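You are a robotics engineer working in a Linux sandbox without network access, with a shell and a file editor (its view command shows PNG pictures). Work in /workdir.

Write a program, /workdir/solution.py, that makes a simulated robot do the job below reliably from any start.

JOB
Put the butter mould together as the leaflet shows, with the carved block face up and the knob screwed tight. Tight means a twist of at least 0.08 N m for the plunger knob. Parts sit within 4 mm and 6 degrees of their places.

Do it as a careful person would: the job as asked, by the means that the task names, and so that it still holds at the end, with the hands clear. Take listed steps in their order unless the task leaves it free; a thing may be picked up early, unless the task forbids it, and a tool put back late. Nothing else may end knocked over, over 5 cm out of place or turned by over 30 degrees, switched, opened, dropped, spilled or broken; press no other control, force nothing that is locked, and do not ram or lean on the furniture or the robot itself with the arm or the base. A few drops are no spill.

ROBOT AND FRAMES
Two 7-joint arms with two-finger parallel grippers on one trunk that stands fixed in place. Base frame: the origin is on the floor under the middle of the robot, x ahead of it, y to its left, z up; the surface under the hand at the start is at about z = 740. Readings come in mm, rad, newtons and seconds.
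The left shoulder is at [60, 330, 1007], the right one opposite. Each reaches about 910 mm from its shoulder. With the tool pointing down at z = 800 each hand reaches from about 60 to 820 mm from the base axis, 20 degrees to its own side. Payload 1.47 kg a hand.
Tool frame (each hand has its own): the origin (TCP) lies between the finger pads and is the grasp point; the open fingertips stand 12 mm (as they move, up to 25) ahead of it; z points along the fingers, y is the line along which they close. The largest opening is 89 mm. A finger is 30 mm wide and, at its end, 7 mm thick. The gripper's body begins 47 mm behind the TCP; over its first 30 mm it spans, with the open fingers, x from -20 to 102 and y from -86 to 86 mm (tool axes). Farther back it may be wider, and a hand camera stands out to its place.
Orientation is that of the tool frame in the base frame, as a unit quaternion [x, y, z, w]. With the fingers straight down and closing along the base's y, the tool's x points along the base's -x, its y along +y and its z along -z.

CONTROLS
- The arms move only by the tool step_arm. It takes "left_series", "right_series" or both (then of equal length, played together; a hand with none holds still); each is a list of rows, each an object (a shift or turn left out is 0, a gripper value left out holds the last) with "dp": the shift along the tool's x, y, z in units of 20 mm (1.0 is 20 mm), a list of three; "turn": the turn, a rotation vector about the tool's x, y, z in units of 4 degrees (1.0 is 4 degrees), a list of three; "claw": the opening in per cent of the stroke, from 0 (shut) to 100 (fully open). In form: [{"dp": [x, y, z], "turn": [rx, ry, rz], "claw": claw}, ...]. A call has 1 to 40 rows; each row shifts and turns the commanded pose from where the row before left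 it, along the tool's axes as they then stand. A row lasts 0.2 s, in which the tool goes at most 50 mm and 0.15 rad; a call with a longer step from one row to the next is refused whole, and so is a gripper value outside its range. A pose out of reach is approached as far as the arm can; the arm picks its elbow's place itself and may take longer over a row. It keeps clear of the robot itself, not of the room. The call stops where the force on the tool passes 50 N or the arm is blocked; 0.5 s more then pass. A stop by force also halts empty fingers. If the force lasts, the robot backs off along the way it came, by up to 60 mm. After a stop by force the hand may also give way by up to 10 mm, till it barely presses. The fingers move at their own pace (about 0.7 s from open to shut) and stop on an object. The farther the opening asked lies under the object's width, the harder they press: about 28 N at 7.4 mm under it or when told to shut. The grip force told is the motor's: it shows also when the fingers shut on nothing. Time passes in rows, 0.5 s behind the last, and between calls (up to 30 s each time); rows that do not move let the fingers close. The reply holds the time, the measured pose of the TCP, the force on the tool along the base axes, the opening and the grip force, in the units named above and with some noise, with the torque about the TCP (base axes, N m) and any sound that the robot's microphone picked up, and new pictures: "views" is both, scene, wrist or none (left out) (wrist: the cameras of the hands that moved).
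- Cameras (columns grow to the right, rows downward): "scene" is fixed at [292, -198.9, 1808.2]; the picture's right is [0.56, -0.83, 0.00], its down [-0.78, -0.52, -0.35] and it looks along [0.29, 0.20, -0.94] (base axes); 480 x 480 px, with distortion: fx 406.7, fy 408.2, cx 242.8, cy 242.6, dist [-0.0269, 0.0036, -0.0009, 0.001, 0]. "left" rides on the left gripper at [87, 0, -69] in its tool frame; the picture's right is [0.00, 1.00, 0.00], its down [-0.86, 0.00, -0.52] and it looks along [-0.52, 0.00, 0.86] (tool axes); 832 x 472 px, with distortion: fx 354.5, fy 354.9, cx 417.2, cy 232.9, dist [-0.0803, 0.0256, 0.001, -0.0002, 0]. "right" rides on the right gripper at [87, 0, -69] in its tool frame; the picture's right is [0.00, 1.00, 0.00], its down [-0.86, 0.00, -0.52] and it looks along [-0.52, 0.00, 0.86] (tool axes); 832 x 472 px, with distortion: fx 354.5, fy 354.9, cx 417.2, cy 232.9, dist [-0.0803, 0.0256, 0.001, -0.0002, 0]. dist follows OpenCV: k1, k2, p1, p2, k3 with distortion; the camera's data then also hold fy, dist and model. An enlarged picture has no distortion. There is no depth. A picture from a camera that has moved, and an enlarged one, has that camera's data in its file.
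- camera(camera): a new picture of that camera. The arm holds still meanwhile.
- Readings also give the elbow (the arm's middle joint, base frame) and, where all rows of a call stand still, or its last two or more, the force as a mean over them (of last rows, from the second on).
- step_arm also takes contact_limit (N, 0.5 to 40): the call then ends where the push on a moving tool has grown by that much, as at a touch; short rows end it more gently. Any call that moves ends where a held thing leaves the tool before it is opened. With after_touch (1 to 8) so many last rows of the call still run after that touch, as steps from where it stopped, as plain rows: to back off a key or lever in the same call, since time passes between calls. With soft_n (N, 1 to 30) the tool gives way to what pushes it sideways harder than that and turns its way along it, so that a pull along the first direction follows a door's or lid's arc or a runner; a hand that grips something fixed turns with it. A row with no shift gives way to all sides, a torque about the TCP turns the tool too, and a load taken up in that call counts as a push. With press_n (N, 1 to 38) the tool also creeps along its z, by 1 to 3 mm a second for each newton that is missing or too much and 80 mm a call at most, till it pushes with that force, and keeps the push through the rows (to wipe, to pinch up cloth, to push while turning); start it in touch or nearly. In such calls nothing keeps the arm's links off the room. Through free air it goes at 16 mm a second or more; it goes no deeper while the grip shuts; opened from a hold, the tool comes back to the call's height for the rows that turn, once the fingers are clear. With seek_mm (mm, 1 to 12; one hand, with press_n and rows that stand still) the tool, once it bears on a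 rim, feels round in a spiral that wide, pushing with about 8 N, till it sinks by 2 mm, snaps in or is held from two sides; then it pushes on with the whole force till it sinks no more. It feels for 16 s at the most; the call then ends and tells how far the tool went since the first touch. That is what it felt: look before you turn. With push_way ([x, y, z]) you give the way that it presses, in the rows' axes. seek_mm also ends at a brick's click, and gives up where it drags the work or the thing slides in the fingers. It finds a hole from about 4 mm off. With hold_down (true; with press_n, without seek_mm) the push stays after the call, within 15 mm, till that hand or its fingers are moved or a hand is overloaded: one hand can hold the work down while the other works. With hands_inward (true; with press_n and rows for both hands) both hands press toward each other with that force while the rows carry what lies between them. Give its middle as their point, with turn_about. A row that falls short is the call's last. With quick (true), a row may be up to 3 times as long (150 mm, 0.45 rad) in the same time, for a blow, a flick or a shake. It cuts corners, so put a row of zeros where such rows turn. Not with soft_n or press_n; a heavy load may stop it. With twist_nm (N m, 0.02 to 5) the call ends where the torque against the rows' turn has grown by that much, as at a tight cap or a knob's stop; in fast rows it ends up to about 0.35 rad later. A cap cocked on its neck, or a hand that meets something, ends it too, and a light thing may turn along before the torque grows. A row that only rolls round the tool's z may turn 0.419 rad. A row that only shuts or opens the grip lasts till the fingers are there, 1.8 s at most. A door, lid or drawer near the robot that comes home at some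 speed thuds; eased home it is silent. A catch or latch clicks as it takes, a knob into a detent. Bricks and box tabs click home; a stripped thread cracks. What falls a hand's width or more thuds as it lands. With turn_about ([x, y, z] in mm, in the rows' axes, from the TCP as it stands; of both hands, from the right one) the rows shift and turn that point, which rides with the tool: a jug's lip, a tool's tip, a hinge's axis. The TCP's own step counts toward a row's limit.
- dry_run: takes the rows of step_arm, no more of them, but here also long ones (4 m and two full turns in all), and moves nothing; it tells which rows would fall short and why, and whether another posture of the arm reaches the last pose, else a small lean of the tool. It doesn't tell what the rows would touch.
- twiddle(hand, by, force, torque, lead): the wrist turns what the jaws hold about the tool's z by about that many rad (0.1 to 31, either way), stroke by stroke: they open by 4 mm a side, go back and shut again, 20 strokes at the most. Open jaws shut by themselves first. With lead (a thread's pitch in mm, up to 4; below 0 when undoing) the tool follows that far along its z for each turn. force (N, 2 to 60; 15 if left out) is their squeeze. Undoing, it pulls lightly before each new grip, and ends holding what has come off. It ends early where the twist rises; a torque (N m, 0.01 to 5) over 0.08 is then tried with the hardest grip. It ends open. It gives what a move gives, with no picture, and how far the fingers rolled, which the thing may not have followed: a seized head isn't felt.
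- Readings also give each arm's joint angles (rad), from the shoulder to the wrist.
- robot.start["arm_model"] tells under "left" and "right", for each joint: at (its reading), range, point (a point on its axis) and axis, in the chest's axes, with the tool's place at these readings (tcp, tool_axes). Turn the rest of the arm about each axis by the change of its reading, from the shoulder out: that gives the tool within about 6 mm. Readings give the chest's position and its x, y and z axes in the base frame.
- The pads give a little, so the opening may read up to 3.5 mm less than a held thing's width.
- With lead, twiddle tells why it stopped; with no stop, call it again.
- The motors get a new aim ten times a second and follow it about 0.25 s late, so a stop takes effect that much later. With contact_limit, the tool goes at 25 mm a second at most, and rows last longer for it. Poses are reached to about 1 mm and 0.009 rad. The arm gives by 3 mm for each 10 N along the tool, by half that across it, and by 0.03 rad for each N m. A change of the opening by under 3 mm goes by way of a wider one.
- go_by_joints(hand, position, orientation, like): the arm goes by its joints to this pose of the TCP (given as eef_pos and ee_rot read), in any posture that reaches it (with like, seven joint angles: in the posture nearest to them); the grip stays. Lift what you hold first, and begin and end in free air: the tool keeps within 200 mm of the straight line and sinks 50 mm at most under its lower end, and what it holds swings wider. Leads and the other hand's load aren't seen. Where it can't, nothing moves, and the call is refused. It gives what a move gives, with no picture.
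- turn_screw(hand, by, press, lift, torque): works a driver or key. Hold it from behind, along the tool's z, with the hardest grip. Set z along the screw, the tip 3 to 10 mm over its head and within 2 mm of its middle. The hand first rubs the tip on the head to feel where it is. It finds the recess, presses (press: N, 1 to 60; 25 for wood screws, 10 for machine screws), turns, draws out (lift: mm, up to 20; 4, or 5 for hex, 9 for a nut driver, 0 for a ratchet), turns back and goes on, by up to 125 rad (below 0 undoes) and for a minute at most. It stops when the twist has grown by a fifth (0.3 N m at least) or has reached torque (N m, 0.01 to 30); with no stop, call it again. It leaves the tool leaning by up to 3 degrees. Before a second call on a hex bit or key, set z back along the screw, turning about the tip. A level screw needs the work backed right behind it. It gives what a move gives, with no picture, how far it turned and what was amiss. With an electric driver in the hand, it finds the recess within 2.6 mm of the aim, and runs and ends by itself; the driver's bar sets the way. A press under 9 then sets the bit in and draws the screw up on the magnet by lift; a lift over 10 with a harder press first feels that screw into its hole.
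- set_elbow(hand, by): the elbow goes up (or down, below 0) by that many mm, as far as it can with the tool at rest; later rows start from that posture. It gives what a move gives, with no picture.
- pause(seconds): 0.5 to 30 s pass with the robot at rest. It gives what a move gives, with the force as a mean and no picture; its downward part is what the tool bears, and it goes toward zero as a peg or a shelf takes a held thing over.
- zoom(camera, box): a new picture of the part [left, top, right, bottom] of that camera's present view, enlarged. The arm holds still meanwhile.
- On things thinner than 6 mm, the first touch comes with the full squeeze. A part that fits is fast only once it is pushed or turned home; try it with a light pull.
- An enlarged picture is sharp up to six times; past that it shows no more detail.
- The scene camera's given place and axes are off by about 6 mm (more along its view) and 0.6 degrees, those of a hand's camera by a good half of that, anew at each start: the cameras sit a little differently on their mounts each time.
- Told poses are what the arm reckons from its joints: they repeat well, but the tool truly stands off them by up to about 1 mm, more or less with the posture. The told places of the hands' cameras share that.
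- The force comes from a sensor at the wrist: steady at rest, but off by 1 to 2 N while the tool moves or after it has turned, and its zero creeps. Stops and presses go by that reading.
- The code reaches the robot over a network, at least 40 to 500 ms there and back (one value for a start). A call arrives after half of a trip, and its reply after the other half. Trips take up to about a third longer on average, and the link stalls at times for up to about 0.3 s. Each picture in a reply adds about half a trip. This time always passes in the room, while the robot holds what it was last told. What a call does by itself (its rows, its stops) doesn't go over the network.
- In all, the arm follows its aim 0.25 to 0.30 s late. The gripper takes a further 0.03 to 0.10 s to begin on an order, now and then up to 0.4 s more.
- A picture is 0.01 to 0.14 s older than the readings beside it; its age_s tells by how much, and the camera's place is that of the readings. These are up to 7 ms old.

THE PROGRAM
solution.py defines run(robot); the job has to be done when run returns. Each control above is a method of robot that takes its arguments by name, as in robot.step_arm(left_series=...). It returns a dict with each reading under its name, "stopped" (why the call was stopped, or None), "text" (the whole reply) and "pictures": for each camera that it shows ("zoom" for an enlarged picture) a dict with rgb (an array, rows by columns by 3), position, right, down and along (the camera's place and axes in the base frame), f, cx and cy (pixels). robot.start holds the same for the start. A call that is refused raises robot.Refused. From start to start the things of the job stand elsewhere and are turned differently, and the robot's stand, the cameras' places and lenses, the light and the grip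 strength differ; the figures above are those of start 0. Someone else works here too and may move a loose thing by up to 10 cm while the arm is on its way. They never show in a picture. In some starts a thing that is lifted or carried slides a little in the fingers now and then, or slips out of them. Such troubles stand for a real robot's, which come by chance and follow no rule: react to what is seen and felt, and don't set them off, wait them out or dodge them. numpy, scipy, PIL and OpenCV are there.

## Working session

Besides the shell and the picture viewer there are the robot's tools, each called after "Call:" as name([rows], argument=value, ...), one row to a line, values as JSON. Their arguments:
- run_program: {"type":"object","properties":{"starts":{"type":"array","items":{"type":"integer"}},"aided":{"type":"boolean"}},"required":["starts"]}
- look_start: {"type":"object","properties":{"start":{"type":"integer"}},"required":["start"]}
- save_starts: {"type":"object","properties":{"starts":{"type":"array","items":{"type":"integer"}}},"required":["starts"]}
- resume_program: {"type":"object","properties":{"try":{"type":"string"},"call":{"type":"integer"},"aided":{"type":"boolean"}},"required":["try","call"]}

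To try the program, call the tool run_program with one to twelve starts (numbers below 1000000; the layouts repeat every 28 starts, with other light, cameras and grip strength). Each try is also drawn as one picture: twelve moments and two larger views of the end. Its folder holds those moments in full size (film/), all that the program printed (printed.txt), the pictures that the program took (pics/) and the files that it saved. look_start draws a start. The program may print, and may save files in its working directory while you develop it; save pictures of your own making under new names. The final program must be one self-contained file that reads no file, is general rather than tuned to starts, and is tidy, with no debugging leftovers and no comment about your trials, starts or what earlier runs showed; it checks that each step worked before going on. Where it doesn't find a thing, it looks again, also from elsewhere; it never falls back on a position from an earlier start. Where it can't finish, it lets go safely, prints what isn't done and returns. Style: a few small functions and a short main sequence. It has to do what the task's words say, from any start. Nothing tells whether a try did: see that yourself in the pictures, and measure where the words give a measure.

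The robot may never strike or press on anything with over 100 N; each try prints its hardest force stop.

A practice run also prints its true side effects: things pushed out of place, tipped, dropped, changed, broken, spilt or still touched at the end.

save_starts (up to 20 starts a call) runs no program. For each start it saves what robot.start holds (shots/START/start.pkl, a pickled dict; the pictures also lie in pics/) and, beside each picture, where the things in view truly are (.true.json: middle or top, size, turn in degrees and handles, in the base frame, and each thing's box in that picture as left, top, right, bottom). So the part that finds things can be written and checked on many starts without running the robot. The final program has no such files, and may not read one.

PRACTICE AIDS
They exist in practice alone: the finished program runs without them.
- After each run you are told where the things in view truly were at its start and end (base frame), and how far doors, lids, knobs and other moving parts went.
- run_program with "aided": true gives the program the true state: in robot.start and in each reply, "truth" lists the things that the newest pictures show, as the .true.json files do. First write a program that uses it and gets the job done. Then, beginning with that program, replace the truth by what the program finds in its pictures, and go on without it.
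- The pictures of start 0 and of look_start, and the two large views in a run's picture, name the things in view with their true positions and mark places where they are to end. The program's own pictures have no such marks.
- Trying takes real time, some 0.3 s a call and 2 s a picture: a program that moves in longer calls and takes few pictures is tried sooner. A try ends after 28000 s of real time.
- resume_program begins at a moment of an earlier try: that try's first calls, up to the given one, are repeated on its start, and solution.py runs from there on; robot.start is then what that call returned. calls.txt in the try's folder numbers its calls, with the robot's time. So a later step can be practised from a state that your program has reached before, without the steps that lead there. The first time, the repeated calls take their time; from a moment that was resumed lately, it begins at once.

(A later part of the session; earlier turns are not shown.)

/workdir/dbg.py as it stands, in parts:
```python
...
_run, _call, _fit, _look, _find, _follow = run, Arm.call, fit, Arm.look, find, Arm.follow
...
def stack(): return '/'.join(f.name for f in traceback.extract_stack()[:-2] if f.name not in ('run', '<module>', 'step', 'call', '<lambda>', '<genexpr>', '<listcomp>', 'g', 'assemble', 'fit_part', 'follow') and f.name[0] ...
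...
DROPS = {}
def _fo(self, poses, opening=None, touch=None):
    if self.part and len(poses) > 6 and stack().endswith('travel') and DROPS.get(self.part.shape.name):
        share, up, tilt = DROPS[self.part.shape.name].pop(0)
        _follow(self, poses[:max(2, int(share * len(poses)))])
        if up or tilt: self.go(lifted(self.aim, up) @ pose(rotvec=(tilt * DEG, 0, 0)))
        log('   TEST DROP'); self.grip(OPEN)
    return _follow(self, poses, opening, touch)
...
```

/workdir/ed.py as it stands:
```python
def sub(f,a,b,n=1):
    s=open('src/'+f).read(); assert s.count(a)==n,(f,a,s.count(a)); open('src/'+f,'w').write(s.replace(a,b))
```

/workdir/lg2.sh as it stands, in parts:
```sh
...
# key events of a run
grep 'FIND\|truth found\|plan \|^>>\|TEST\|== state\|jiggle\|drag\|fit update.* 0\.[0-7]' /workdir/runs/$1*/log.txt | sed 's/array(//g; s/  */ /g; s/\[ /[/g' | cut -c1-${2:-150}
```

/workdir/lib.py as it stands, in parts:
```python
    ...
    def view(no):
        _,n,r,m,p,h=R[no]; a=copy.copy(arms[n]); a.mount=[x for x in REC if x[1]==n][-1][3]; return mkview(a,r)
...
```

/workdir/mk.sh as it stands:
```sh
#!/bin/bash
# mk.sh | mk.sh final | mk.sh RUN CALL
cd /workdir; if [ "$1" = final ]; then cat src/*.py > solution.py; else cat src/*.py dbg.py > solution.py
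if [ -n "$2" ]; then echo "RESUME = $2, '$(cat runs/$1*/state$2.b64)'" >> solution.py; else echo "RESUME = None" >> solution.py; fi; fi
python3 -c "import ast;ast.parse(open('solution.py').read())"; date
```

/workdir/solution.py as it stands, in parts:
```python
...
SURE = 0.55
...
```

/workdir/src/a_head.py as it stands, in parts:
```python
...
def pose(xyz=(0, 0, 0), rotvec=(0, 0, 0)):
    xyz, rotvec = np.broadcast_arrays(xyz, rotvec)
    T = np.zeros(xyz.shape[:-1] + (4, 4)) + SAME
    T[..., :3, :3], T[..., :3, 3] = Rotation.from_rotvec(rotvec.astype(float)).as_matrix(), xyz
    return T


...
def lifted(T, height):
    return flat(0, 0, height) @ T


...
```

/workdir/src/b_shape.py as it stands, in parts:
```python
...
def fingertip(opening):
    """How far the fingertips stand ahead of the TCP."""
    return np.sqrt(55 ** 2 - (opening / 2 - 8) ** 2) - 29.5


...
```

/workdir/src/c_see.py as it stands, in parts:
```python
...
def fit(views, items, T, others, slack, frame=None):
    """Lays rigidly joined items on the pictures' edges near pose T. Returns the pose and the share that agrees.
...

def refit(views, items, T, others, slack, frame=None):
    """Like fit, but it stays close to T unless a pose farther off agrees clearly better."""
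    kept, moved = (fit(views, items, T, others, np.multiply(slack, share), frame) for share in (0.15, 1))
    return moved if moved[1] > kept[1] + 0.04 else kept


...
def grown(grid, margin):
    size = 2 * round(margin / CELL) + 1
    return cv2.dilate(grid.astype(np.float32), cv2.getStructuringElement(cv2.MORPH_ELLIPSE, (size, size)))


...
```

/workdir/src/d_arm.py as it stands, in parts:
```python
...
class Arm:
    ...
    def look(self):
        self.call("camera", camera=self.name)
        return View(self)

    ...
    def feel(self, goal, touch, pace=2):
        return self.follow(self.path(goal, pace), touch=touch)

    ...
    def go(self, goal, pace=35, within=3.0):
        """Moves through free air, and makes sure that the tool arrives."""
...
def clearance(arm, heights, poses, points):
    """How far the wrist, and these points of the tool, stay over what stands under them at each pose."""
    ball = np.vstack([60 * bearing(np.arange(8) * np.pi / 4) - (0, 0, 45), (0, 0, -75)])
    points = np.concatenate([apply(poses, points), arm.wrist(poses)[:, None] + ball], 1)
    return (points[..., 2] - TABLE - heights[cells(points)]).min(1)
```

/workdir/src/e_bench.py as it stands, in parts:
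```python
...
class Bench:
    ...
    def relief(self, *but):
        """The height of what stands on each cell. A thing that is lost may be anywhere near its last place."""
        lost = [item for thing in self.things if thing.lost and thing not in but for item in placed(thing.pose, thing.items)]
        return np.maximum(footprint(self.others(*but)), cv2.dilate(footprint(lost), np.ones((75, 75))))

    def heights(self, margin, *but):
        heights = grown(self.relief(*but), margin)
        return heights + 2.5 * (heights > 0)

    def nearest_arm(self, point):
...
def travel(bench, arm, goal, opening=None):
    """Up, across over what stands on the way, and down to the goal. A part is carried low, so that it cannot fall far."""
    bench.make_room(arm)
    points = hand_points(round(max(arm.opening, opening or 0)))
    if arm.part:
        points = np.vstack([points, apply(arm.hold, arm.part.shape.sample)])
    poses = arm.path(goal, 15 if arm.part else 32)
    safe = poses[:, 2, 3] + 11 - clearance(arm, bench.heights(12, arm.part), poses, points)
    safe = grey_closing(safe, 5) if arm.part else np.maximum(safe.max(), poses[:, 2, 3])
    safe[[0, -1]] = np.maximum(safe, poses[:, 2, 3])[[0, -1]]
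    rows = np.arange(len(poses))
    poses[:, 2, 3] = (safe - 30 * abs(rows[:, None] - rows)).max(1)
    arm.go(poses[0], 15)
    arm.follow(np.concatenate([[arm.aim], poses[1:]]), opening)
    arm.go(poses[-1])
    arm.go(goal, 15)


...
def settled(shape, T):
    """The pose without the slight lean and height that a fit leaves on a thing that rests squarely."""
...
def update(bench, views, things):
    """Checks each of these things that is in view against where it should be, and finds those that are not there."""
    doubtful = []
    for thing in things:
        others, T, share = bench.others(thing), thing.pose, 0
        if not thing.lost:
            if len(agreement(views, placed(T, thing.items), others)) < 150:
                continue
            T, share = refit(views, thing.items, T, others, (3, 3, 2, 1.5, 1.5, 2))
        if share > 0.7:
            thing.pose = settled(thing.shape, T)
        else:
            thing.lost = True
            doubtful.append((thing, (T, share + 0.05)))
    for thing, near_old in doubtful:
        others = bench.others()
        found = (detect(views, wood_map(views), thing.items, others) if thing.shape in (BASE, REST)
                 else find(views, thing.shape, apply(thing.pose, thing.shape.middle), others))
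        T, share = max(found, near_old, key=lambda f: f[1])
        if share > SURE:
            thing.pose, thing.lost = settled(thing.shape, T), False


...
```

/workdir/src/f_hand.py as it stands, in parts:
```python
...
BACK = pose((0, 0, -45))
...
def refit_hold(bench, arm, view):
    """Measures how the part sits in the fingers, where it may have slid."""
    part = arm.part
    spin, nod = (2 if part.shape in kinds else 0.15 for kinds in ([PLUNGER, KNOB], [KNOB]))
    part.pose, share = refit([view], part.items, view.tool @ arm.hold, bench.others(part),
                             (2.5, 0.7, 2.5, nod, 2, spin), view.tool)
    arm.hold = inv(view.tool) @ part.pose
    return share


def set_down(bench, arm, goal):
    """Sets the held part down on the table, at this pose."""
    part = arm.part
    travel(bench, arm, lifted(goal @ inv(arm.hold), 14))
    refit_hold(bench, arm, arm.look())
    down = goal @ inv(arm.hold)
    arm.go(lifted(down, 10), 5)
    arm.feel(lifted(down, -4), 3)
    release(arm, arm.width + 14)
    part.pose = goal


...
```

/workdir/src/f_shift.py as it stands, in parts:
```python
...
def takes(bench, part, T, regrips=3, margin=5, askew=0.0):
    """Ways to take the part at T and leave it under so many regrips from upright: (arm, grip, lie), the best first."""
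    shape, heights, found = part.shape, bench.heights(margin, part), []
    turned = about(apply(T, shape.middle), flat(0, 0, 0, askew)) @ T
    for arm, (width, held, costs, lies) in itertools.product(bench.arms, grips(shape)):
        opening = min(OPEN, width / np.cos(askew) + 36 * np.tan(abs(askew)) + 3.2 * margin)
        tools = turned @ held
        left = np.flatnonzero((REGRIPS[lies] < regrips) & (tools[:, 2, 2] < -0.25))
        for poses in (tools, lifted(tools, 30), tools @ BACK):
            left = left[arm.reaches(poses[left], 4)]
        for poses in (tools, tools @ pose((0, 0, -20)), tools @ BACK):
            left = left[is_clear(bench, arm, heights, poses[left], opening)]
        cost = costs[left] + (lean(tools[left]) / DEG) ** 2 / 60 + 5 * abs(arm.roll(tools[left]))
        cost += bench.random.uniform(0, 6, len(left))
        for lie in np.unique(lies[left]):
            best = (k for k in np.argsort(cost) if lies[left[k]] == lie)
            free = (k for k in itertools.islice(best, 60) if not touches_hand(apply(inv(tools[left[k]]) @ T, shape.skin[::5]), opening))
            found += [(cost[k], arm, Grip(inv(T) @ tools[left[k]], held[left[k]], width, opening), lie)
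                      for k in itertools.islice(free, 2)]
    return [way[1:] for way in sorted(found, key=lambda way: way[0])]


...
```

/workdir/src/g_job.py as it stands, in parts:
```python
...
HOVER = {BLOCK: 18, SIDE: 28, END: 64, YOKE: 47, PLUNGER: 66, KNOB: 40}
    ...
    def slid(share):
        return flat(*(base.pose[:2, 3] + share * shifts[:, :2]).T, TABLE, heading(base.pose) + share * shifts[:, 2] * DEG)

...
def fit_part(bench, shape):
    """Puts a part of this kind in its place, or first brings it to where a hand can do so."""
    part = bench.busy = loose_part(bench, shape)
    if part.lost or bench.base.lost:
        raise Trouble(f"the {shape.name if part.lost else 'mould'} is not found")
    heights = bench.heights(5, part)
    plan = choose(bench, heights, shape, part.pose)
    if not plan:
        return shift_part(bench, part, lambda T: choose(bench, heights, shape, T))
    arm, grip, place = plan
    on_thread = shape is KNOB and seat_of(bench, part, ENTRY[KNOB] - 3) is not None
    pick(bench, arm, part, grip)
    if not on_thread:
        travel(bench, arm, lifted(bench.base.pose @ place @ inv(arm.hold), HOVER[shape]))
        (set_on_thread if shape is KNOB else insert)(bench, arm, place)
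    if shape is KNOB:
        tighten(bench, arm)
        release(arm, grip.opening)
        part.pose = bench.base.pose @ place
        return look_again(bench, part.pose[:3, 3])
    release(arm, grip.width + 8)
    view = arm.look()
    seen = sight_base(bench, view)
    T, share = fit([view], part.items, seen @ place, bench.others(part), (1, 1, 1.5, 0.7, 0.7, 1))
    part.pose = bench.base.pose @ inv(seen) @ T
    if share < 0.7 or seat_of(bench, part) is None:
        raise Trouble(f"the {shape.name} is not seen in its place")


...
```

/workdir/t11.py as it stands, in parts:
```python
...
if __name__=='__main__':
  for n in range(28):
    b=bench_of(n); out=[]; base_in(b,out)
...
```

```bash
cd /workdir && grep -h 'truth held' runs/024*/log.txt | awk '{s=$0; gsub(/[\[\]]/," ",s); n=split(s,a," "); for(i=1;i<=n;i++) if(a[i]=="off"){m=sqrt(a[i+1]^2+a[i+2]^2+a[i+3]^2); if(m>2) print $0}}' | cut -c1-120; grep -A12 '^133 ' runs/024_start18/log.txt | cut -c1-150;  grep '^16[0-9] \|^22[5-9] ' runs/024_start18/log.txt | cut -c1-130 | head -12
```

```text
   truth held block off [-0.84  0.82 -3.09] tilt 1 mine 3.2 yaw -112.0 mine 58.1
   truth held block off [ 0.35  1.34 -2.53] tilt 5 mine 0.2 yaw -174.0 mine 0.1
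   truth held block off [-0.51 -0.53 -7.1 ] tilt 0 mine 0.3 yaw 156.0 mine -24.2
   truth held side off [ 0.48 -0.51 -2.99] tilt 4 mine 0.1 yaw 156.0 mine 156.2
   truth held end piece off [-0.96 -0.05 -9.67] tilt 0 mine 0.2 yaw 66.0 mine 65.7
   truth held yoke off [ -0.6   -2.68 -16.48] tilt 0 mine 0.2 yaw -100.0 mine 79.9
   truth held base off [-1.92 -1.4   0.  ] tilt 0 mine 0.0 yaw 61.0 mine 61.1
133 296s/350 r shift_part/pick/grip 2 [ 866.9 -118.4  775.9] F [-0.7 -0.3  3.5] M [-0.05 -0.08 -0.01] w 52.8 26.4  
   truth held block off [-0.84  0.82 -3.09] tilt 1 mine 3.2 yaw -112.0 mine 58.1
   fit pick 134 block 0.52 [0.27 0.26 0.22] [-0.14 -0.08  3.  ]
135 298s/353 r shift_part/set_down/travel/go 1 [ 866.6 -117.8  788.3] F [ 0.1  0.  -0.5] M [-0.01  0.02  0.02] w 52.4 25.4  
136 304s/360 r shift_part/set_down/travel 23 [ 727.7 -419.8  785.1] F [-0.4 -0.2 -0.6] M [ 0.01 -0.01  0.03] w 52.4 25.0  
   truth held block off [ 0.35  1.34 -2.53] tilt 5 mine 0.2 yaw -174.0 mine 0.1
   fit refit 137 block 0.53 [-0.11  0.04 -0.23] [0.01 0.09 0.  ]
   fit refit 137 block 0.54 [-0.09  0.13 -0.45] [0.   0.19 0.04]
138 306s/364 r shift_part/set_down/go 1 [ 727.1 -420.7  781.3] F [-0.4 -0.5 -0.5] M [ 0.03 -0.01  0.06] w 52.4 25.8  
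139 307s/367 r shift_part/set_down/feel 7 [ 727.5 -421.   776.8] F [ 0.2 -0.1  0.9] M [-0.03 -0.02  0.  ] w 52.0 25.5 stopped in row 5 (right hand): T
140 309s/368 r shift_part/set_down/release/grip 2 [ 726.8 -420.2  776.7] F [0.  0.  0.1] M [0.01 0.02 0.  ] w 64.8 0.0  
141 310s/369 r shift_part/set_down/release/go 5 [ 688.  -418.2  799.3] F [0.1 0.  0.1] M [0.01 0.03 0.  ] w 64.8 0.0  
== state 141 place_base () cpu 61
161 353s/419 r insert/line_up/go 1 [460.2  60.2 807.1] F [ 0.4  0.1 -0.5] M [-0.01  0.04  0.01] w 50.9 22.8  
162 355s/421 r insert/feel 7 [459.8  59.8 799.4] F [-0.2  0.   0.4] M [-0.01 -0.02  0.01] w 50.9 22.5 stopped in row 7 (right hand
163 356s/422 r release/grip 2 [460.   59.9 799.5] F [-0.3 -0.1  0. ] M [ 0.02 -0.04 -0.01] w 58.8 0.1  
164 358s/423 r release/go 5 [460.2  60.  844.7] F [ 0.  -0.4 -0.1] M [ 0.05  0.   -0.01] w 58.8 0.0  
166 360s/426 r pick/travel/make_room/park/go 3 [460.5  59.2 959.7] F [-0.2  0.  -0.5] M [-0.01 -0.02  0.01] w 58.8 0.1  
167 363s/429 r pick/travel/make_room/park/go 12 [ 401.2 -429.6 1031.1] F [-0.4 -0.5 -0.1] M [ 0.07 -0.05 -0.01] w 58.8 0.0  
168 366s/431 l pick/travel 11 [678.8 350.2 847.1] F [-0.2 -1.  -0.2] M [ 0.14 -0.04  0.01] w 28.8 0.1  
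225 476s/555 l travel 30 [406.5  83.4 896.9] F [ 0.4 -1.1 -0.5] M [0.15 0.08 0.02] w 12.0 23.8  
227 477s/558 l insert/line_up/go 1 [406.7  84.1 895.3] F [ 0.4 -0.8 -0.7] M [0.11 0.08 0.02] w 12.0 23.5  
228 478s/558 l insert/line_up/go 1 [407.5  83.4 895.5] F [ 0.5 -0.9 -1.1] M [0.12 0.08 0.02] w 12.0 23.1  
229 485s/566 l insert/feel 31 [407.8  82.8 841.2] F [-0.2  0.3  0.3] M [-0.01 -0.04  0.  ] w 12.0 23.5 stopped in row 31 (left han
```

```bash
cd /workdir && python3 - <<'EOF'
from ed import sub
sub('c_see.py','''def refit(views, items, T, others, slack, frame=None):
    """Like fit, but it stays close to T unless a pose farther off agrees clearly better."""
    kept, moved = (fit(views, items, T, others, np.multiply(slack, share), frame) for share in (0.15, 1))
''','''def refit(views, items, T, others, slack, frame=None, sinks=(0,)):
    """Like fit, but it stays close to T unless a pose farther off, or sunk by so much, agrees clearly better."""
    kept = fit(views, items, T, others, np.multiply(slack, 0.15), frame)
    moved = max((fit(views, items, lifted(T, -sink), others, slack, frame) for sink in sinks), key=lambda f: f[1])
''')
sub('f_hand.py','''(2.5, 0.7, 2.5, nod, 2, spin), view.tool)''','''(2.5, 0.7, 2.5, nod, 2.5, spin), view.tool, sinks=range(0, 25, 6))''')
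sub('f_hand.py','''def set_down(bench, arm, goal):
    """Sets the held part down on the table, at this pose."""
    part = arm.part
    travel(bench, arm, lifted(goal @ inv(arm.hold), 14))
    refit_hold(bench, arm, arm.look())
    down = goal @ inv(arm.hold)
    arm.go(lifted(down, 10), 5)
    arm.feel(lifted(down, -4), 3)
''','''def carry(bench, arm, goal):
    """Brings the held part to this pose; before it comes down, it looks whether the part has slid."""
    travel(bench, arm, lifted(goal @ inv(arm.hold), 14))
    refit_hold(bench, arm, arm.look())
    arm.go(goal @ inv(arm.hold), 6)


def set_down(bench, arm, goal):
    """Sets the held part down on the table, at this pose."""
    part = arm.part
    carry(bench, arm, lifted(goal, 10))
    arm.feel(lifted(arm.aim, -16), 3)
''')
sub('g_job.py','travel(bench, arm, lifted(bench.base.pose @ place @ inv(arm.hold), HOVER[shape]))','carry(bench, arm, lifted(bench.base.pose @ place, HOVER[shape]))')
sub('e_bench.py','''    def heights(self, margin, *but):
        heights = grown(self.relief(*but), margin)
        return heights + 2.5 * (heights > 0)
''','''    def heights(self, margin, *but, over=2.5):
        heights = grown(self.relief(*but), margin)
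        return heights + over * (heights > 0)
''')
sub('e_bench.py','safe = poses[:, 2, 3] + 11 - clearance(arm, bench.heights(12, arm.part), poses, points)','safe = poses[:, 2, 3] + 15 - clearance(arm, bench.heights(12, arm.part, over=9), poses, points)')
sub('f_shift.py','''        for poses in (tools, lifted(tools, 30), tools @ BACK):''','''        if askew:  # the pads must meet the part's long faces, so that it turns between them
            tips = held[left, :3] @ (0, 0, fingertip(width), 1)
            left = left[abs(tips[:, 0]) + width / 2 * np.tan(abs(askew)) + 12 < shape.bounds[1, 0]]
        for poses in (tools, lifted(tools, 30), tools @ BACK):''')
EOF
sed -i 's/for n in range(28):/for n in map(int,sys.argv[1:]):/' t11.py; python3 t11.py 0 18 22 26
```

```text
0 base67/0l r l [side l w13/29 lean21>21 d245 up[0,0,1] 1s] l l l [yoke r w16/64 lean32>32 d171 up[0,0,1] 1s] r r l l
18 base64/-0l [block r w51/89 lean47>47 d191 up[0,0,1] 1s] r l l l l [yoke l w16/32 lean8>8 d31 up[0,0,1] 0s] l r r [knob r w42/58 lean5>5 d52 up[0,0,1] 2s] r
22 base126/15l [block r w51/89 lean58>58 d163 up[0,0,1] 0s] r l l l l r [yoke r w16/32 lean15>15 d110 up[0,0,1] 0s] r [plunger r w24/40 lean4>4 d82 up[0,0,1] 2s] r [knob r w42/58 lean22>22 d108 up[0,0,1] 0s] r
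26 base50/-0l r l l l l r [yoke DRAG 1s] [yoke r w16/64 lean26>26 d48 up[0,0,1] 1s] r r [knob r w42/58 lean4>4 d31 up[0,0,1] 0s] r
```

```bash
cd /workdir && ./mk.sh
```

```text
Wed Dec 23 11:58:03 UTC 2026
```

Call:
run_program(starts=[46,28,51])

```text
start 46: the program ran to its end; ended at 822 s after 321 calls; force stops 0; side effects: none; picture: runs/025_start46/film.png
truly, at the start (base frame, mm): mould base middle [501.0, 109.0, 755.0], turned 156.0 degrees; carved block middle [896.0, -163.0, 748.0], turned -105.0 degrees; long side middle [663.0, 330.0, 776.0], turned 55.0 degrees; end piece middle [581.0, 386.0, 778.0], turned -125.0 degrees; mould yoke middle [719.0, 48.0, 769.0], turned 83.0 degrees; long side middle [704.0, 301.0, 776.0], turned 55.0 degrees; end piece middle [622.0, 358.0, 778.0], turned -125.0 degrees; mould yoke middle [419.0, -275.0, 769.0], turned -78.0 degrees; butter plunger middle [640.0, -203.0, 779.0], turned 144.0 degrees; plunger knob middle [800.0, -317.0, 759.0], turned 89.0 degrees; drying rest middle [642.0, 344.0, 752.0], turned -125.0 degrees
truly, at the end (base frame, mm): mould base middle [461.0, 61.0, 755.0], turned 156.0 degrees; long side middle [447.0, 31.0, 792.0], turned -24.0 degrees; end piece middle [409.0, 84.0, 802.0], turned 66.0 degrees; mould yoke middle [530.0, 29.0, 822.0], turned 66.0 degrees; long side middle [474.0, 91.0, 792.0], turned 156.0 degrees; end piece middle [512.0, 38.0, 802.0], turned 66.0 degrees; mould yoke middle [392.0, 92.0, 822.0], turned 66.0 degrees; butter plunger middle [461.0, 60.0, 821.0], turned 157.0 degrees; plunger knob middle [461.0, 60.0, 869.0], turned -111.0 degrees; drying rest middle [643.0, 344.0, 752.0], turned -125.0 degrees
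[38] the fingers did not get the block
[53] the right arm stopped in row 2 (right hand): the held thing left the tool; the commanded pose is now the measu
[70] the fingers did not get the block
[131] the side slipped out
[320] The mould is together, and the knob is tight.
real 1122 cpu 81

start 28: the program ran to its end; ended at 602 s after 230 calls; force stops 0; side effects: none; picture: runs/025_start28/film.png
truly, at the start (base frame, mm): mould base middle [442.0, 132.0, 755.0], turned 17.0 degrees; carved block middle [669.0, -183.0, 748.0], turned 4.0 degrees; long side middle [693.0, 319.0, 776.0], turned 88.0 degrees; end piece middle [593.0, 323.0, 778.0], turned -92.0 degrees; mould yoke middle [849.0, -292.0, 769.0], turned 94.0 degrees; long side middle [743.0, 318.0, 776.0], turned 88.0 degrees; end piece middle [643.0, 321.0, 778.0], turned -92.0 degrees; mould yoke middle [749.0, -327.0, 769.0], turned -83.0 degrees; butter plunger middle [723.0, 97.0, 779.0], turned 87.0 degrees; plunger knob middle [340.0, -225.0, 759.0], turned 0.0 degrees; drying rest middle [668.0, 320.0, 752.0], turned -92.0 degrees
truly, at the end (base frame, mm): mould base middle [400.0, 80.0, 755.0], turned 16.0 degrees; long side middle [391.0, 112.0, 792.0], turned -164.0 degrees; end piece middle [345.0, 65.0, 802.0], turned 106.0 degrees; mould yoke middle [473.0, 101.0, 822.0], turned 106.0 degrees; long side middle [409.0, 48.0, 792.0], turned 16.0 degrees; end piece middle [454.0, 96.0, 802.0], turned 106.0 degrees; mould yoke middle [326.0, 59.0, 822.0], turned 106.0 degrees; butter plunger middle [400.0, 80.0, 821.0], turned -162.0 degrees; plunger knob middle [400.0, 80.0, 869.0], turned 125.0 degrees; drying rest middle [667.0, 320.0, 752.0], turned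 -92.0 degrees
[33] the block is not where it was
[229] The mould is together, and the knob is tight.
real 859 cpu 51

start 51: the program ran to its end; ended at 570 s after 223 calls; force stops 0; side effects: none; picture: runs/025_start51/film.png
truly, at the start (base frame, mm): mould base middle [747.0, 100.0, 755.0], turned 174.0 degrees; carved block middle [665.0, -119.0, 748.0], turned 30.0 degrees; long side middle [636.0, 327.0, 776.0], turned 92.0 degrees; end piece middle [536.0, 324.0, 778.0], turned -88.0 degrees; mould yoke middle [545.0, -311.0, 769.0], turned 175.0 degrees; long side middle [686.0, 328.0, 776.0], turned 92.0 degrees; end piece middle [586.0, 325.0, 778.0], turned -88.0 degrees; mould yoke middle [655.0, -288.0, 769.0], turned 99.0 degrees; butter plunger middle [537.0, 97.0, 779.0], turned 32.0 degrees; plunger knob middle [493.0, -99.0, 759.0], turned 122.0 degrees; drying rest middle [611.0, 326.0, 752.0], turned -88.0 degrees
truly, at the end (base frame, mm): mould base middle [483.0, 40.0, 755.0], turned 160.0 degrees; long side middle [495.0, 71.0, 792.0], turned 160.0 degrees; end piece middle [430.0, 60.0, 802.0], turned -111.0 degrees; mould yoke middle [412.0, 66.0, 822.0], turned -111.0 degrees; long side middle [471.0, 9.0, 792.0], turned -20.0 degrees; end piece middle [536.0, 20.0, 802.0], turned -111.0 degrees; mould yoke middle [554.0, 13.0, 822.0], turned -110.0 degrees; butter plunger middle [483.0, 40.0, 821.0], turned -19.0 degrees; plunger knob middle [483.0, 40.0, 869.0], turned -89.0 degrees; drying rest middle [611.0, 326.0, 752.0], turned -88.0 degrees
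[222] The mould is together, and the knob is tight.
real 828 cpu 43
```

```bash
cd /workdir; grep 'plan block\|^>>\|drag\|FIND\|jiggle' runs/025_start46/log.txt | sed 's/array(//g; s/  */ /g' | cut -c1-150; grep 'shift_part/pick/\(feel\|grip\)' runs/025_start46/log.txt | head -8 | sed 's/  */ /g' | cut -c1-140; grep -A3 '^5[0-2] ' runs/025_start46/log.txt | sed 's/  */ /g'| cut -c1-140; for s in 28 51; do grep 'plan \|^>>\|drag\|FIND\|jiggle' runs/025_start$s/log.txt | sed 's/array(//g; s/  */ /g' | cut -c1-150; done; grep -B1 '^>> the block is not' runs/025_start28/log.txt
```

```text
 plan block [ 894.52 -164.05 748. ] up [0. 0. 1.] -> ('right', 51, 'lean', 59, 59, [ 750., -420., 748.]), 'up', [0., 0., 1.])) cpu 1
>> the fingers did not get the block
 FIND [41, 43, 45, 47] block 0.97 [ 897.19 -139.18 745.57] near [ 895.65 -162.12 748. ] cpu 5
 plan block [ 897.19 -139.18 748. ] up [ 0. -0. 1.] -> ('right', 51, 'lean', 45, 45, [ 750., -420., 748.]), 'up', [0., 0., 1.])) cpu 0
>> the right arm stopped in row 2 (right hand): the held thing left the tool; the commanded pose is now the measured one
 FIND [56, 58, 60, 62] block 0.96 [ 902.17 -115.69 742. ] near [ 895.32 -140.51 748. ] cpu 5
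 plan block [ 902.17 -115.69 748. ] up [-0. 0. 1.] -> ('right', 51, 'lean', 55, 55, [ 750., -420., 748.]), 'up', [0., 0., 1.])) cpu 0
>> the fingers did not get the block
 FIND [73, 75, 77, 79] block 0.97 [901.21 -91.65 744.2 ] near [ 898.46 -116.85 748. ] cpu 4
 plan block [901.21 -91.65 748. ] up [0. 0. 1.] -> None cpu 0
80 205s/274 r shift_part/drag/travel 16 [887.8 -94.8 799.6] F [0.2 0.2 0.3] M [-0.03 0.06 -0.01] w 0.0 23.1 
81 209s/279 r shift_part/drag/feel 10 [887.7 -95.1 782.5] F [0.4 0.2 1. ] M [ 0. 0. -0.01] w 0.0 22.3 stopped in row 10 (right hand): TOUCH 
82 215s/288 r shift_part/drag/wipe 27 [ 763.9 -131.1 782.6] F [ 1. -0.1 5. ] M [ 0. -0.02 0. ] w 0.0 22.2 
83 216s/290 r shift_part/drag/go 3 [ 762.9 -131.3 817.5] F [0.2 0. 0.1] M [ 0. 0.04 -0.01] w 0.0 22.9 
84 217s/292 r shift_part/drag/go 1 [ 762.5 -131.3 820.7] F [-0.2 0.1 0.2] M [-0.01 0.01 -0.02] w 0.0 22.5 
85 219s/293 r shift_part/drag/look_again/look_round/travel/go 4 [ 762. -131.4 867.8] F [0. 0.1 0.2] M [-0.02 0.02 -0.02] w 0.0 22.8 
86 223s/297 r shift_part/drag/look_again/look_round/travel 15 [ 669.3 -217.7 963.7] F [ 0.4 -0.1 0. ] M [0.02 0.06 0.01] w 88.8 0.1 
88 227s/302 r shift_part/drag/look_again/look_round/travel 10 [ 664.2 -188. 966. ] F [0.2 0.2 0.5] M [-0.03 0.06 -0.02] w 88.8 0.1 
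90 230s/306 r shift_part/drag/look_again/look_round/travel 10 [ 645.1 -124.3 965.7] F [ 0.2 0.3 -0.1] M [-0.04 0.02 0. ] w 88.8 0.1 
92 234s/311 r shift_part/drag/look_again/look_round/travel 10 [ 639.4 -109.9 964.7] F [ 0.5 0.3 -0.1] M [-0.05 0.07 0.01] w 88.8 0.1 
 plan block [ 775.67 -129.58 748. ] up [-0. 0. 1.] -> ('right', 51, 'lean', 11, 11, [690., -90., 748.]), 'up', [0., 0., 1.])) cpu 0
>> the side slipped out
 FIND [134, 136, 138, 140] side 0.95 [664.94 333.18 774.94] near [657.31 321.8 817.9 ] cpu 6
154 355s/488 l insert/jiggle/wipe 30 [469.8 20.7 818. ] F [-1.5 0.7 3.3] M [ 0.05 -0.03 -0.02] w 13.2 23.9 
174 392s/547 l insert/jiggle/wipe 30 [496.6 79.9 819.8] F [-0.6 0.3 3.2] M [0.05 0.17 0.04] w 13.2 21.5 
>> The mould is together, and the knob is tight.
35 95s/137 r shift_part/pick/feel 10 [ 868. -190.6 767.4] F [-0.2 0.4 -0.4] M [ 0. -0.05 -0.05] w 88.3 0.0 
36 97s/139 r shift_part/pick/grip 2 [ 868. -190.3 767.5] F [-0.4 -0.6 0.4] M [ 0.02 -0.06 -0.04] w 42.4 0.7 
52 133s/184 r shift_part/pick/feel 10 [ 871.1 -159.9 773. ] F [ 0.5 -0.2 -0.2] M [0.04 0.04 0.05] w 88.8 0.1 
53 135s/187 r shift_part/pick/grip 2 [ 871.4 -161.3 772.8] F [0.1 0. 0. ] M [-0.01 0.01 0. ] w 41.6 0.1 stopped in row 2 (right hand): the h
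67 171s/232 r shift_part/pick/feel 10 [ 874.4 -139. 770.6] F [ 0.2 0.1 -0.2] M [0. 0. 0.01] w 88.8 0.1 
68 173s/235 r shift_part/pick/grip 2 [ 874.4 -139.5 772.1] F [ 0.2 -1.7 2.1] M [-0.05 -0.03 -0.03] w 42.4 1.6 
97 244s/324 r shift_part/pick/feel 10 [ 765.8 -159.4 766.1] F [ 0.3 0.1 -0.2] M [-0.01 0.04 0.01] w 66.8 0.0 
98 245s/326 r shift_part/pick/grip 2 [ 765.8 -159.5 765.9] F [0.4 0. 0. ] M [-0.02 0.02 -0.01] w 50.8 21.8 
51 130s/182 r shift_part/pick/go 1 [ 847.1 -179.8 805.5] F [-0.5 -0.4 0.2] M [ 0.02 -0.04 -0.01] w 88.8 0.0 
52 133s/184 r shift_part/pick/feel 10 [ 871.1 -159.9 773. ] F [ 0.5 -0.2 -0.2] M [0.04 0.04 0.05] w 88.8 0.1 
53 135s/187 r shift_part/pick/grip 2 [ 871.4 -161.3 772.8] F [0.1 0. 0. ] M [-0.01 0.01 0. ] w 41.6 0.1 stopped in row 2 (right hand): the h
>> the right arm stopped in row 2 (right hand): the held thing left the tool; the commanded pose is now the measured one
== state 53 recover () cpu 33
>> the block is not where it was
 FIND [35, 37, 39, 41] block 0.97 [ 620.71 -202.32 747.83] near [ 669.48 -184.2 748. ] cpu 5
74 171s/255 l insert/jiggle/wipe 30 [413.7 118.6 819.6] F [-0.8 -1.2 3. ] M [-0.15 0.27 0.04] w 13.3 22.9 
148 309s/465 r insert/jiggle/wipe 30 [328.8 57.7 866.9] F [ 0.8 -0.5 -0.5] M [-0.07 -0.05 0.04] w 16.0 20.7 
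 plan yoke [ 849.66 -293.52 769. ] up [-0. 0. 1.] -> ('right', 16, 'lean', 37, 37, [ 750., -330., 769.]), 'up', [0., 0., 1.])) cpu 1
>> The mould is together, and the knob is tight.
 plan plunger [537.97 96.87 779.5 ] up [0. 0. 1.] -> ('right', 24, 'lean', 0, 0, [420. , 240. , 779.5]), 'up', [0., 0., 1.])) cpu 2
78 169s/251 l insert/jiggle/wipe 30 [517.7 61.4 819.1] F [0.5 0.4 2.5] M [ 0. -0.02 -0.05] w 12.8 21.8 
98 206s/308 l insert/jiggle/wipe 30 [495.1 0.6 820.1] F [-1.5 1.1 3.3] M [ 0.01 -0.02 0. ] w 12.8 19.1 
>> The mould is together, and the knob is tight.
   fit pick 33 block -0.29 [ 1.05 -7.12  0.08] [0.   0.   3.05]
>> the block is not where it was
```

```bash
cd /workdir && python3 - <<'EOF'
from ed import sub
sub('f_shift.py','''            left = left[abs(tips[:, 0]) + width / 2 * np.tan(abs(askew)) + 12 < shape.bounds[1, 0]]''',
'''            stagger = width * np.tan(abs(askew))
            left = left[(stagger < 15) & (abs(tips[:, 0]) + stagger / 2 + 12 < shape.bounds[1, 0])]''')
sub('e_bench.py','''        if share > SURE:
            thing.pose, thing.lost = settled(thing.shape, T), False''','''        if share > SURE:
            thing.pose, _ = fit(views, thing.items, settled(thing.shape, T), others, (2, 2, 0, 0, 0, 1))
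            thing.lost = False''')
s=open('dbg.py').read()
s=s.replace("_follow(self, poses[:max(2, int(share * len(poses)))])","_follow(self, poses[:max(2, int(share * len(poses)) if share > 0 else len(poses) + share)])")
s=s.replace("and stack().endswith('travel') and DROPS","and stack().endswith('travel') and 'shift_part' not in stack() and 'recover' not in stack() and DROPS")
s=s.replace("        share, up, tilt = DROPS[self.part.shape.name].pop(0)\n","        share, up, tilt = DROPS[self.part.shape.name].pop(0)\n        if not share: return _follow(self, poses, opening, touch)\n")
open('dbg.py','w').write(s)
EOF
./mk.sh; cat >> solution.py <<'EOF'
DROPS.update({'block': [(-3, 0, 0)], 'side': [(-2, 0, 0), (0, 0, 0), (-2, 0, 0)], 'end piece': [(-2, 0, 0), (0, 0, 0), (-3, 0, 0)], 'yoke': [(-2, 0, 0), (0, 0, 0), (-3, 0, 0)], 'plunger': [(-2, 0, 0)], 'knob': [(-2, 0, 0)]})
EOF
```

```text
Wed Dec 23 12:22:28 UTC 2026
```

Call:
run_program(starts=[10], aided=true)

```text
start 10: the program ran to its end; ended at 1745 s after 920 calls; force stops 0; side effects: none; picture: runs/026_start10/film.png
truly, at the start (base frame, mm): mould base middle [516.0, 125.0, 755.0], turned -179.0 degrees; carved block middle [388.0, -124.0, 748.0], turned 163.0 degrees; long side middle [555.0, 338.0, 776.0], turned 85.0 degrees; end piece middle [455.0, 347.0, 778.0], turned -95.0 degrees; mould yoke middle [700.0, -208.0, 769.0], turned 134.0 degrees; long side middle [605.0, 334.0, 776.0], turned 85.0 degrees; end piece middle [505.0, 343.0, 778.0], turned -95.0 degrees; mould yoke middle [612.0, -369.0, 769.0], turned 69.0 degrees; butter plunger middle [605.0, -67.0, 779.0], turned 88.0 degrees; plunger knob middle [784.0, -190.0, 759.0], turned 177.0 degrees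; drying rest middle [530.0, 341.0, 752.0], turned -95.0 degrees
truly, at the end (base frame, mm): mould base middle [400.0, 95.0, 755.0], turned -179.0 degrees; carved block middle [400.0, 95.0, 774.0], turned -179.0 degrees; long side middle [421.0, -60.0, 770.0], turned 0.0 degrees; end piece middle [339.0, 90.0, 802.0], turned 88.0 degrees; mould yoke middle [700.0, -208.0, 769.0], turned 134.0 degrees; long side middle [399.0, 132.0, 792.0], turned -179.0 degrees; end piece middle [459.0, 72.0, 799.0], turned 33.0 degrees; mould yoke middle [612.0, -369.0, 769.0], turned 69.0 degrees; butter plunger middle [605.0, -67.0, 779.0], turned 88.0 degrees; plunger knob middle [784.0, -190.0, 759.0], turned 177.0 degrees; drying rest middle [530.0, 341.0, 752.0], turned -95.0 degrees
[26] the fingers met something on their way to the base
[52] the block slipped out
[88] the side slipped out
[97] no hand can take the block
[105] no hand can take the block
[113] no hand can take the block
[168] the end piece slipped out
[201] the side slipped out
[302] the end piece slipped out
[340] the side is not seen as it should sit in the hand
[371] the side is not seen as it should sit in the hand
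[401] the side is not seen as it should sit in the hand
[433] the side is not seen as it should sit in the hand
[478] the side is not seen as it should sit in the hand
[508] the side is not seen as it should sit in the hand
[540] the side is not seen as it should sit in the hand
[572] the side is not seen as it should sit in the hand
[602] the side is not seen as it should sit in the hand
[648] the side is not seen as it should sit in the hand
[691] the right arm fell short of its aim
[717] the right arm fell short of its aim
[743] the right arm fell short of its aim
[772] the side is not seen as it should sit in the hand
[800] the right arm fell short of its aim
[826] the right arm fell short of its aim
[856] the side is not seen as it should sit in the hand
[883] the right arm fell short of its aim
[909] the right arm fell short of its aim
[909] Not done: still to be fitted: side, side, end piece, end piece, yoke, yoke, plunger, knob
real 2177 cpu 229
```

```bash
cd /workdir; sed -n '/== state 19/,/^>> the fingers met/p' runs/026*/log.txt | sed 's/  */ /g' | cut -c1-150 | tail -6; awk '/^341 /{exit} {print}' runs/026*/log.txt | grep 'FIND\|truth found\|plan \|^>>\|== state\|jiggle\|drag\|truth held.*tilt [1-9]' | sed 's/array(//g; s/  */ /g; s/\[ /[/g; s/ cpu.*//' | cut -c1-140
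```

```text
915 1734s/2167 r withdraw/free_hands/set_down/carry/go 3 [444.3 -60.5 801.7] F [-0.1 0. -1. ] M [ 0.01 -0.03 0.01] w 12.9 23.5 
916 1737s/2170 r withdraw/free_hands/set_down/feel 9 [445. -60.8 785.8] F [ 0. 0. -1.] M [ 0. -0.03 0. ] w 12.9 23.3 
917 1738s/2172 r withdraw/free_hands/set_down/release/grip 2 [445. -60.7 786. ] F [0. 0.3 0. ] M [-0.05 0. 0.01] w 27.2 0.2 
918 1740s/2173 r withdraw/free_hands/set_down/release/go 5 [444.1 -60.3 831.4] F [0. 0.2 0. ] M [-0.03 -0.01 -0.01] w 27.2 0.1 
919 1741s/2174 r withdraw/park/go 4 [444. -60.6 959.7] F [ 0. 0.3 -0.1] M [-0.05 0.01 0. ] w 27.2 0.0 
920 1745s/2176 r withdraw/park/go 9 [ 399.5 -429.4 1030.2] F [0. 0.1 0.1] M [-0.01 -0.01 -0.01] w 27.2 0.1 
== state 19 place_base ()
>> the fingers met something on their way to the base
== state 26 recover ()
== state 34 place_base ()
== state 43 fit_part block
>> the block slipped out
== state 52 recover ()
 FIND [55, 57, 59, 61] block 0.98 [398.71 58.53 777.58] near [397.86 57.89 801.63]
 truth found block off [0.29 -0.53 0.42] tilt 0 mine 0.3 yaw 176.0 mine 176.1
== state 61 place_base ()
== state 61 fit_part block
74 171s/243 l insert/jiggle/wipe 30 [400. 100.5 791.5] F [-0.6 0.5 2.4] M [-0.15 -0.05 0. ] w 50.7 21.8 
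== state 78 fit_part side
>> the side slipped out
== state 88 recover ()
 FIND [91, 93, 95, 97] side 0.93 [421.82 90.24 811.22] near [414.15 90.65 836.27]
 truth found side off [0.18 -0.24 0.78] tilt 0 mine 0.5 yaw 13.0 mine 13.5
 FIND [91, 93, 95, 97] block 0.92 [399.69 101.61 770.53] near [399.4 100.15 774. ]
 truth found block off [0.31 -1.61 3.47] tilt 0 mine 7.7 yaw -179.0 mine -178.4
== state 97 place_base ()
== state 97 fit_part block
 plan block [399.74 101.59 770.53] up [0.01 -0.13 0.99] -> None
>> no hand can take the block
== state 97 recover ()
== state 105 place_base ()
== state 105 fit_part block
 plan block [399.8 101.84 770.53] up [0.01 -0.13 0.99] -> None
>> no hand can take the block
== state 105 recover ()
== state 113 place_base ()
== state 113 fit_part block
 plan block [399.38 100.99 771.94] up [0.01 -0.05 1. ] -> None
>> no hand can take the block
== state 113 recover ()
== state 121 fit_part side
 truth held side off [1.62 0.43 0.15] tilt 2 mine 0.2 yaw 1.0 mine 1.3
134 314s/450 l insert/jiggle/wipe 30 [425.1 68.2 818.6] F [-1.8 0.4 4.1] M [0.06 0.02 0.03] w 12.9 24.1 
== state 138 fit_part side
154 351s/513 l insert/jiggle/wipe 30 [423.5 132.7 819.5] F [-0.4 -0.7 3.4] M [-0.03 0.03 -0.01] w 12.9 21.1 
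== state 158 fit_part end piece
>> the end piece slipped out
== state 168 recover ()
 FIND [171, 173, 175, 177] knob 0.70 [787.44 -192.33 759.43] near [784.47 -190.47 759.5 ]
 truth found knob off [-3.44 2.33 -0.43] tilt 0 mine 11.5 yaw 177.0 mine 133.2
 FIND [171, 173, 175, 177] end piece 0.81 [349.89 97.32 827.32] near [351.51 113.69 878.66]
 truth found end piece off [0.11 0.68 0.68] tilt 51 mine 50.7 yaw 65.0 mine 65.7
== state 177 fit_part side
 plan side [400.08 60.77 790.53] up [-0. 0.15 0.99] -> ('left', 13, 'lean', 9, 3, [420., -60., 770.]), 'up', [0., 0., 1.]))
 truth held side off [0.12 2.05 1.47] tilt 9 mine 8.4 yaw 1.0 mine 1.5
== state 190 fit_part side
>> the side slipped out
== state 201 recover ()
 FIND [205, 207, 209, 211] end piece 0.89 [286.47 -97.76 745.3 ] near [349.91 97.45 827.32]
 truth found end piece off [-0.47 -0.24 0.7 ] tilt 90 mine 88.9 yaw 100.0 mine -79.6
 FIND [205, 207, 209, 211] side 0.94 [405.96 42.03 799.38] near [404.73 41.94 886.7 ]
 truth found side off [0.04 -0.03 0.62] tilt 0 mine 0.0 yaw 1.0 mine 1.2
== state 211 fit_part side
 truth held side off [0.67 0.28 0.61] tilt 1 mine 0.5 yaw 2.0 mine 1.9
== state 226 fit_part side
 plan side [398.35 136.54 791.73] up [-0. 0.19 0.98] -> ('right', 13, 'lean', 11, 3, [390., 240., 770.]), 'up', [0., 0., 1.]))
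 truth held side off [0.22 -0.65 0.27] tilt 11 mine 11.0 yaw -179.0 mine -178.6
== state 241 fit_part side
== state 259 fit_part end piece
 plan end piece [286.46 -97.72 746. ] up [-0. -1. 0.] -> ('right', 58.8, 'lean', 31, 59, [510., -60., 772.]), 'up', [0., 0., 1.]))
 truth held end piece off [-0.54 -0.32 -0. ] tilt 90 mine 90.0 yaw 100.0 mine -80.0
 truth held end piece off [-0.02 0.08 0.6 ] tilt 1 mine 0.3 yaw 120.0 mine -60.2
== state 273 fit_part end piece
== state 292 fit_part end piece
>> the end piece slipped out
== state 302 recover ()
 FIND [305, 307, 309, 311] end piece 0.93 [451.65 94.49 831.83] near [462.37 123.05 877.62]
 truth found end piece off [0.35 0.51 -0.83] tilt 54 mine 54.7 yaw 121.0 mine 121.6
 FIND [305, 307, 309, 311] block 0.64 [395.12 108.32 763.29] near [400.43 98.68 774. ]
 truth found block off [5.88 -9.32 10.71] tilt 0 mine 49.9 yaw -179.0 mine 12.9
== state 311 fit_part side
 plan side [401.63 57.44 791.58] up [0. 0.08 1. ] -> ('right', 13, 'lean', 11, 10, [420., -60., 770.]), 'up', [0., 0., 1.]))
 truth held side off [-0.84 3.83 1.42] tilt 6 mine 4.5 yaw 1.0 mine 1.3
 truth held side off [0.49 -0.05 -0.12] tilt 1 mine 0.2 yaw 0.0 mine 0.3
== state 325 fit_part side
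 truth held side off [1.37 -0.38 24.22] tilt 3 mine 0.5 yaw 2.0 mine 1.5
 truth held side off [1.42 0.03 39.31] tilt 3 mine 0.3 yaw 2.0 mine 1.5
>> the side is not seen as it should sit in the hand
== state 340 recover ()
```

```bash
cd /workdir && grep -m1 -B8 '^>> the fingers met' runs/026*/log.txt | sed 's/  */ /g' | cut -c1-150; grep 'fit.* \(91\|171\|305\) \(block\|knob\|side\)' runs/026*/log.txt | sed 's/  */ /g' | cut -c1-100; grep -B7 -m1 'fell short' runs/026*/log.txt | sed 's/  */ /g' | cut -c1-150
```

```text
== state 19 place_base () cpu 23
20 65s/89 r place_base/pick/travel/make_room/park/go 15 [ 399.7 -430.3 1028.9] F [-0.1 0.8 1.1] M [-0.12 -0.01 0. ] w 9.2 0.0 
21 68s/93 l place_base/pick/travel 12 [446.1 123. 854.4] F [-1.3 -0.5 -0.9] M [ 0.13 -0.19 0.03] w 57.5 0.0 
22 69s/94 l place_base/pick/travel/go 2 [445.5 122.6 831.7] F [-0.6 -0.7 -1.2] M [ 0.17 -0.09 0.04] w 57.5 0.0 
 fit pick 23 base 0.80 [ 2.48 5.47 -1.04] [0. 0. 0.02]
24 71s/97 l place_base/pick/go 1 [448.2 128.2 831.7] F [-0.9 -0.6 -0.9] M [ 0.15 -0.13 0.03] w 57.5 0.1 
25 74s/101 l place_base/pick/feel 9 [448.1 128.5 791.1] F [-0.6 1.2 1.7] M [-0.09 0.01 -0.02] w 57.5 0.1 stopped in row 9 (left hand): TOUCH 
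26 75s/102 l place_base/pick/go 3 [448. 128.5 831.9] F [-0.3 0.1 -0.5] M [-0.01 -0.03 0. ] w 57.5 0.0 
>> the fingers met something on their way to the base
 fit refit 91 knob 0.73 [ 0.34 -0.2 0.23] [0.05 0.04 0. ]
 fit refit 91 knob 0.76 [ 3.04 -1.76 -1.13] [-0.02 0.56 -0. ]
 fit refit 91 block 0.68 [-0.23 -0.03 -0.17] [ 0.01 -0.11 -0.06]
 fit refit 91 block 0.68 [-0.18 -0.04 -0.3 ] [ 0. -0.45 -0.05]
 fit update 91 side 0.93 [ 0. -0.18 0. ] [ 0. -0. -0.03]
 fit update 91 block 0.92 [-0.05 0.02 0. ] [-0. 0. -0.]
 fit refit 171 knob 0.63 [ 0.72 -0.12 0.48] [0.04 0.1 0. ]
 fit refit 171 knob 0.67 [ 2.33 -1.1 0.55] [ 0.56 0.25 -0. ]
 fit refit 171 block 0.86 [-0.04 0.6 -0.37] [-0.05 0.08 -0.09]
 fit refit 171 block 0.86 [-0.01 0.51 -0.76] [-0.73 0.26 -0.06]
 fit refit 171 side 0.47 [ 0.3 1.48 -0.29] [-0.38 0.04 0.2 ]
 fit refit 171 side 0.85 [-0.65 -2.05 -1.15] [8.37 0.06 0.32]
 fit refit 171 side 0.54 [ 0.25 1.6 -0.17] [-0.49 -0.01 0.04]
 fit refit 171 side 0.73 [-2.87 -4.86 -1.41] [ 5.45 -0.1 0.13]
 fit update 171 knob 0.67 [ 1.08 -0.77 0. ] [ 0. -0. -0.]
 fit refit 305 block 0.61 [-0.25 0.35 -0.19] [-0.02 0.02 -0.02]
 fit refit 305 block 0.62 [-0.42 0.25 -0.46] [-0.33 0.06 0.39]
 fit refit 305 side 0.44 [-0.14 1.58 0.15] [-0.39 -0.02 0.13]
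 fit refit 305 side 0.75 [ 0.45 -6.12 -0.33] [ 4.45 -0.27 0.16]
 fit refit 305 side 0.81 [-0.03 0.09 -0.29] [ 0.16 -0.06 -0.03]
 fit refit 305 side 0.81 [ 0.09 0.54 -0.38] [ 0.63 -0.14 0.02]
 fit update 305 block 0.93 [ 0.1 -0.35 -0. ] [-0. -0. 0.12]
 truth held side off [ 0.53 -1. 0. ] tilt 0 mine 0.0 yaw 0.0 mine -0.1
 fit pick 686 side 0.92 [ 0.14 -0.81 -0.22] [-0.03 0.03 0.03]
687 1313s/1575 r carry/travel/go 2 [444.7 -89.1 813.7] F [ 0.1 0.1 -0.9] M [-0.01 -0.01 0. ] w 12.9 23.3 
688 1316s/1578 r carry/travel 12 [424.3 63.4 915.5] F [-0.1 -0.2 -1.2] M [ 0.04 -0.03 0. ] w 12.9 23.1 
689 1318s/1580 r carry/travel/go 4 [426.6 66.6 872.8] F [ 0.3 0.3 17.2] M [ 0.02 -0.04 0.03] w 12.9 23.7 
690 1319s/1581 r carry/travel/go 1 [425.6 66.4 868.7] F [ 1.2 3.1 19. ] M [ 0.1 -0.06 0.12] w 13.3 23.9 
691 1320s/1582 r carry/travel/go 1 [425.2 66. 866.4] F [ 1.4 3.4 19. ] M [ 0.09 -0.04 0.11] w 13.3 24.1 
>> the right arm fell short of its aim
```

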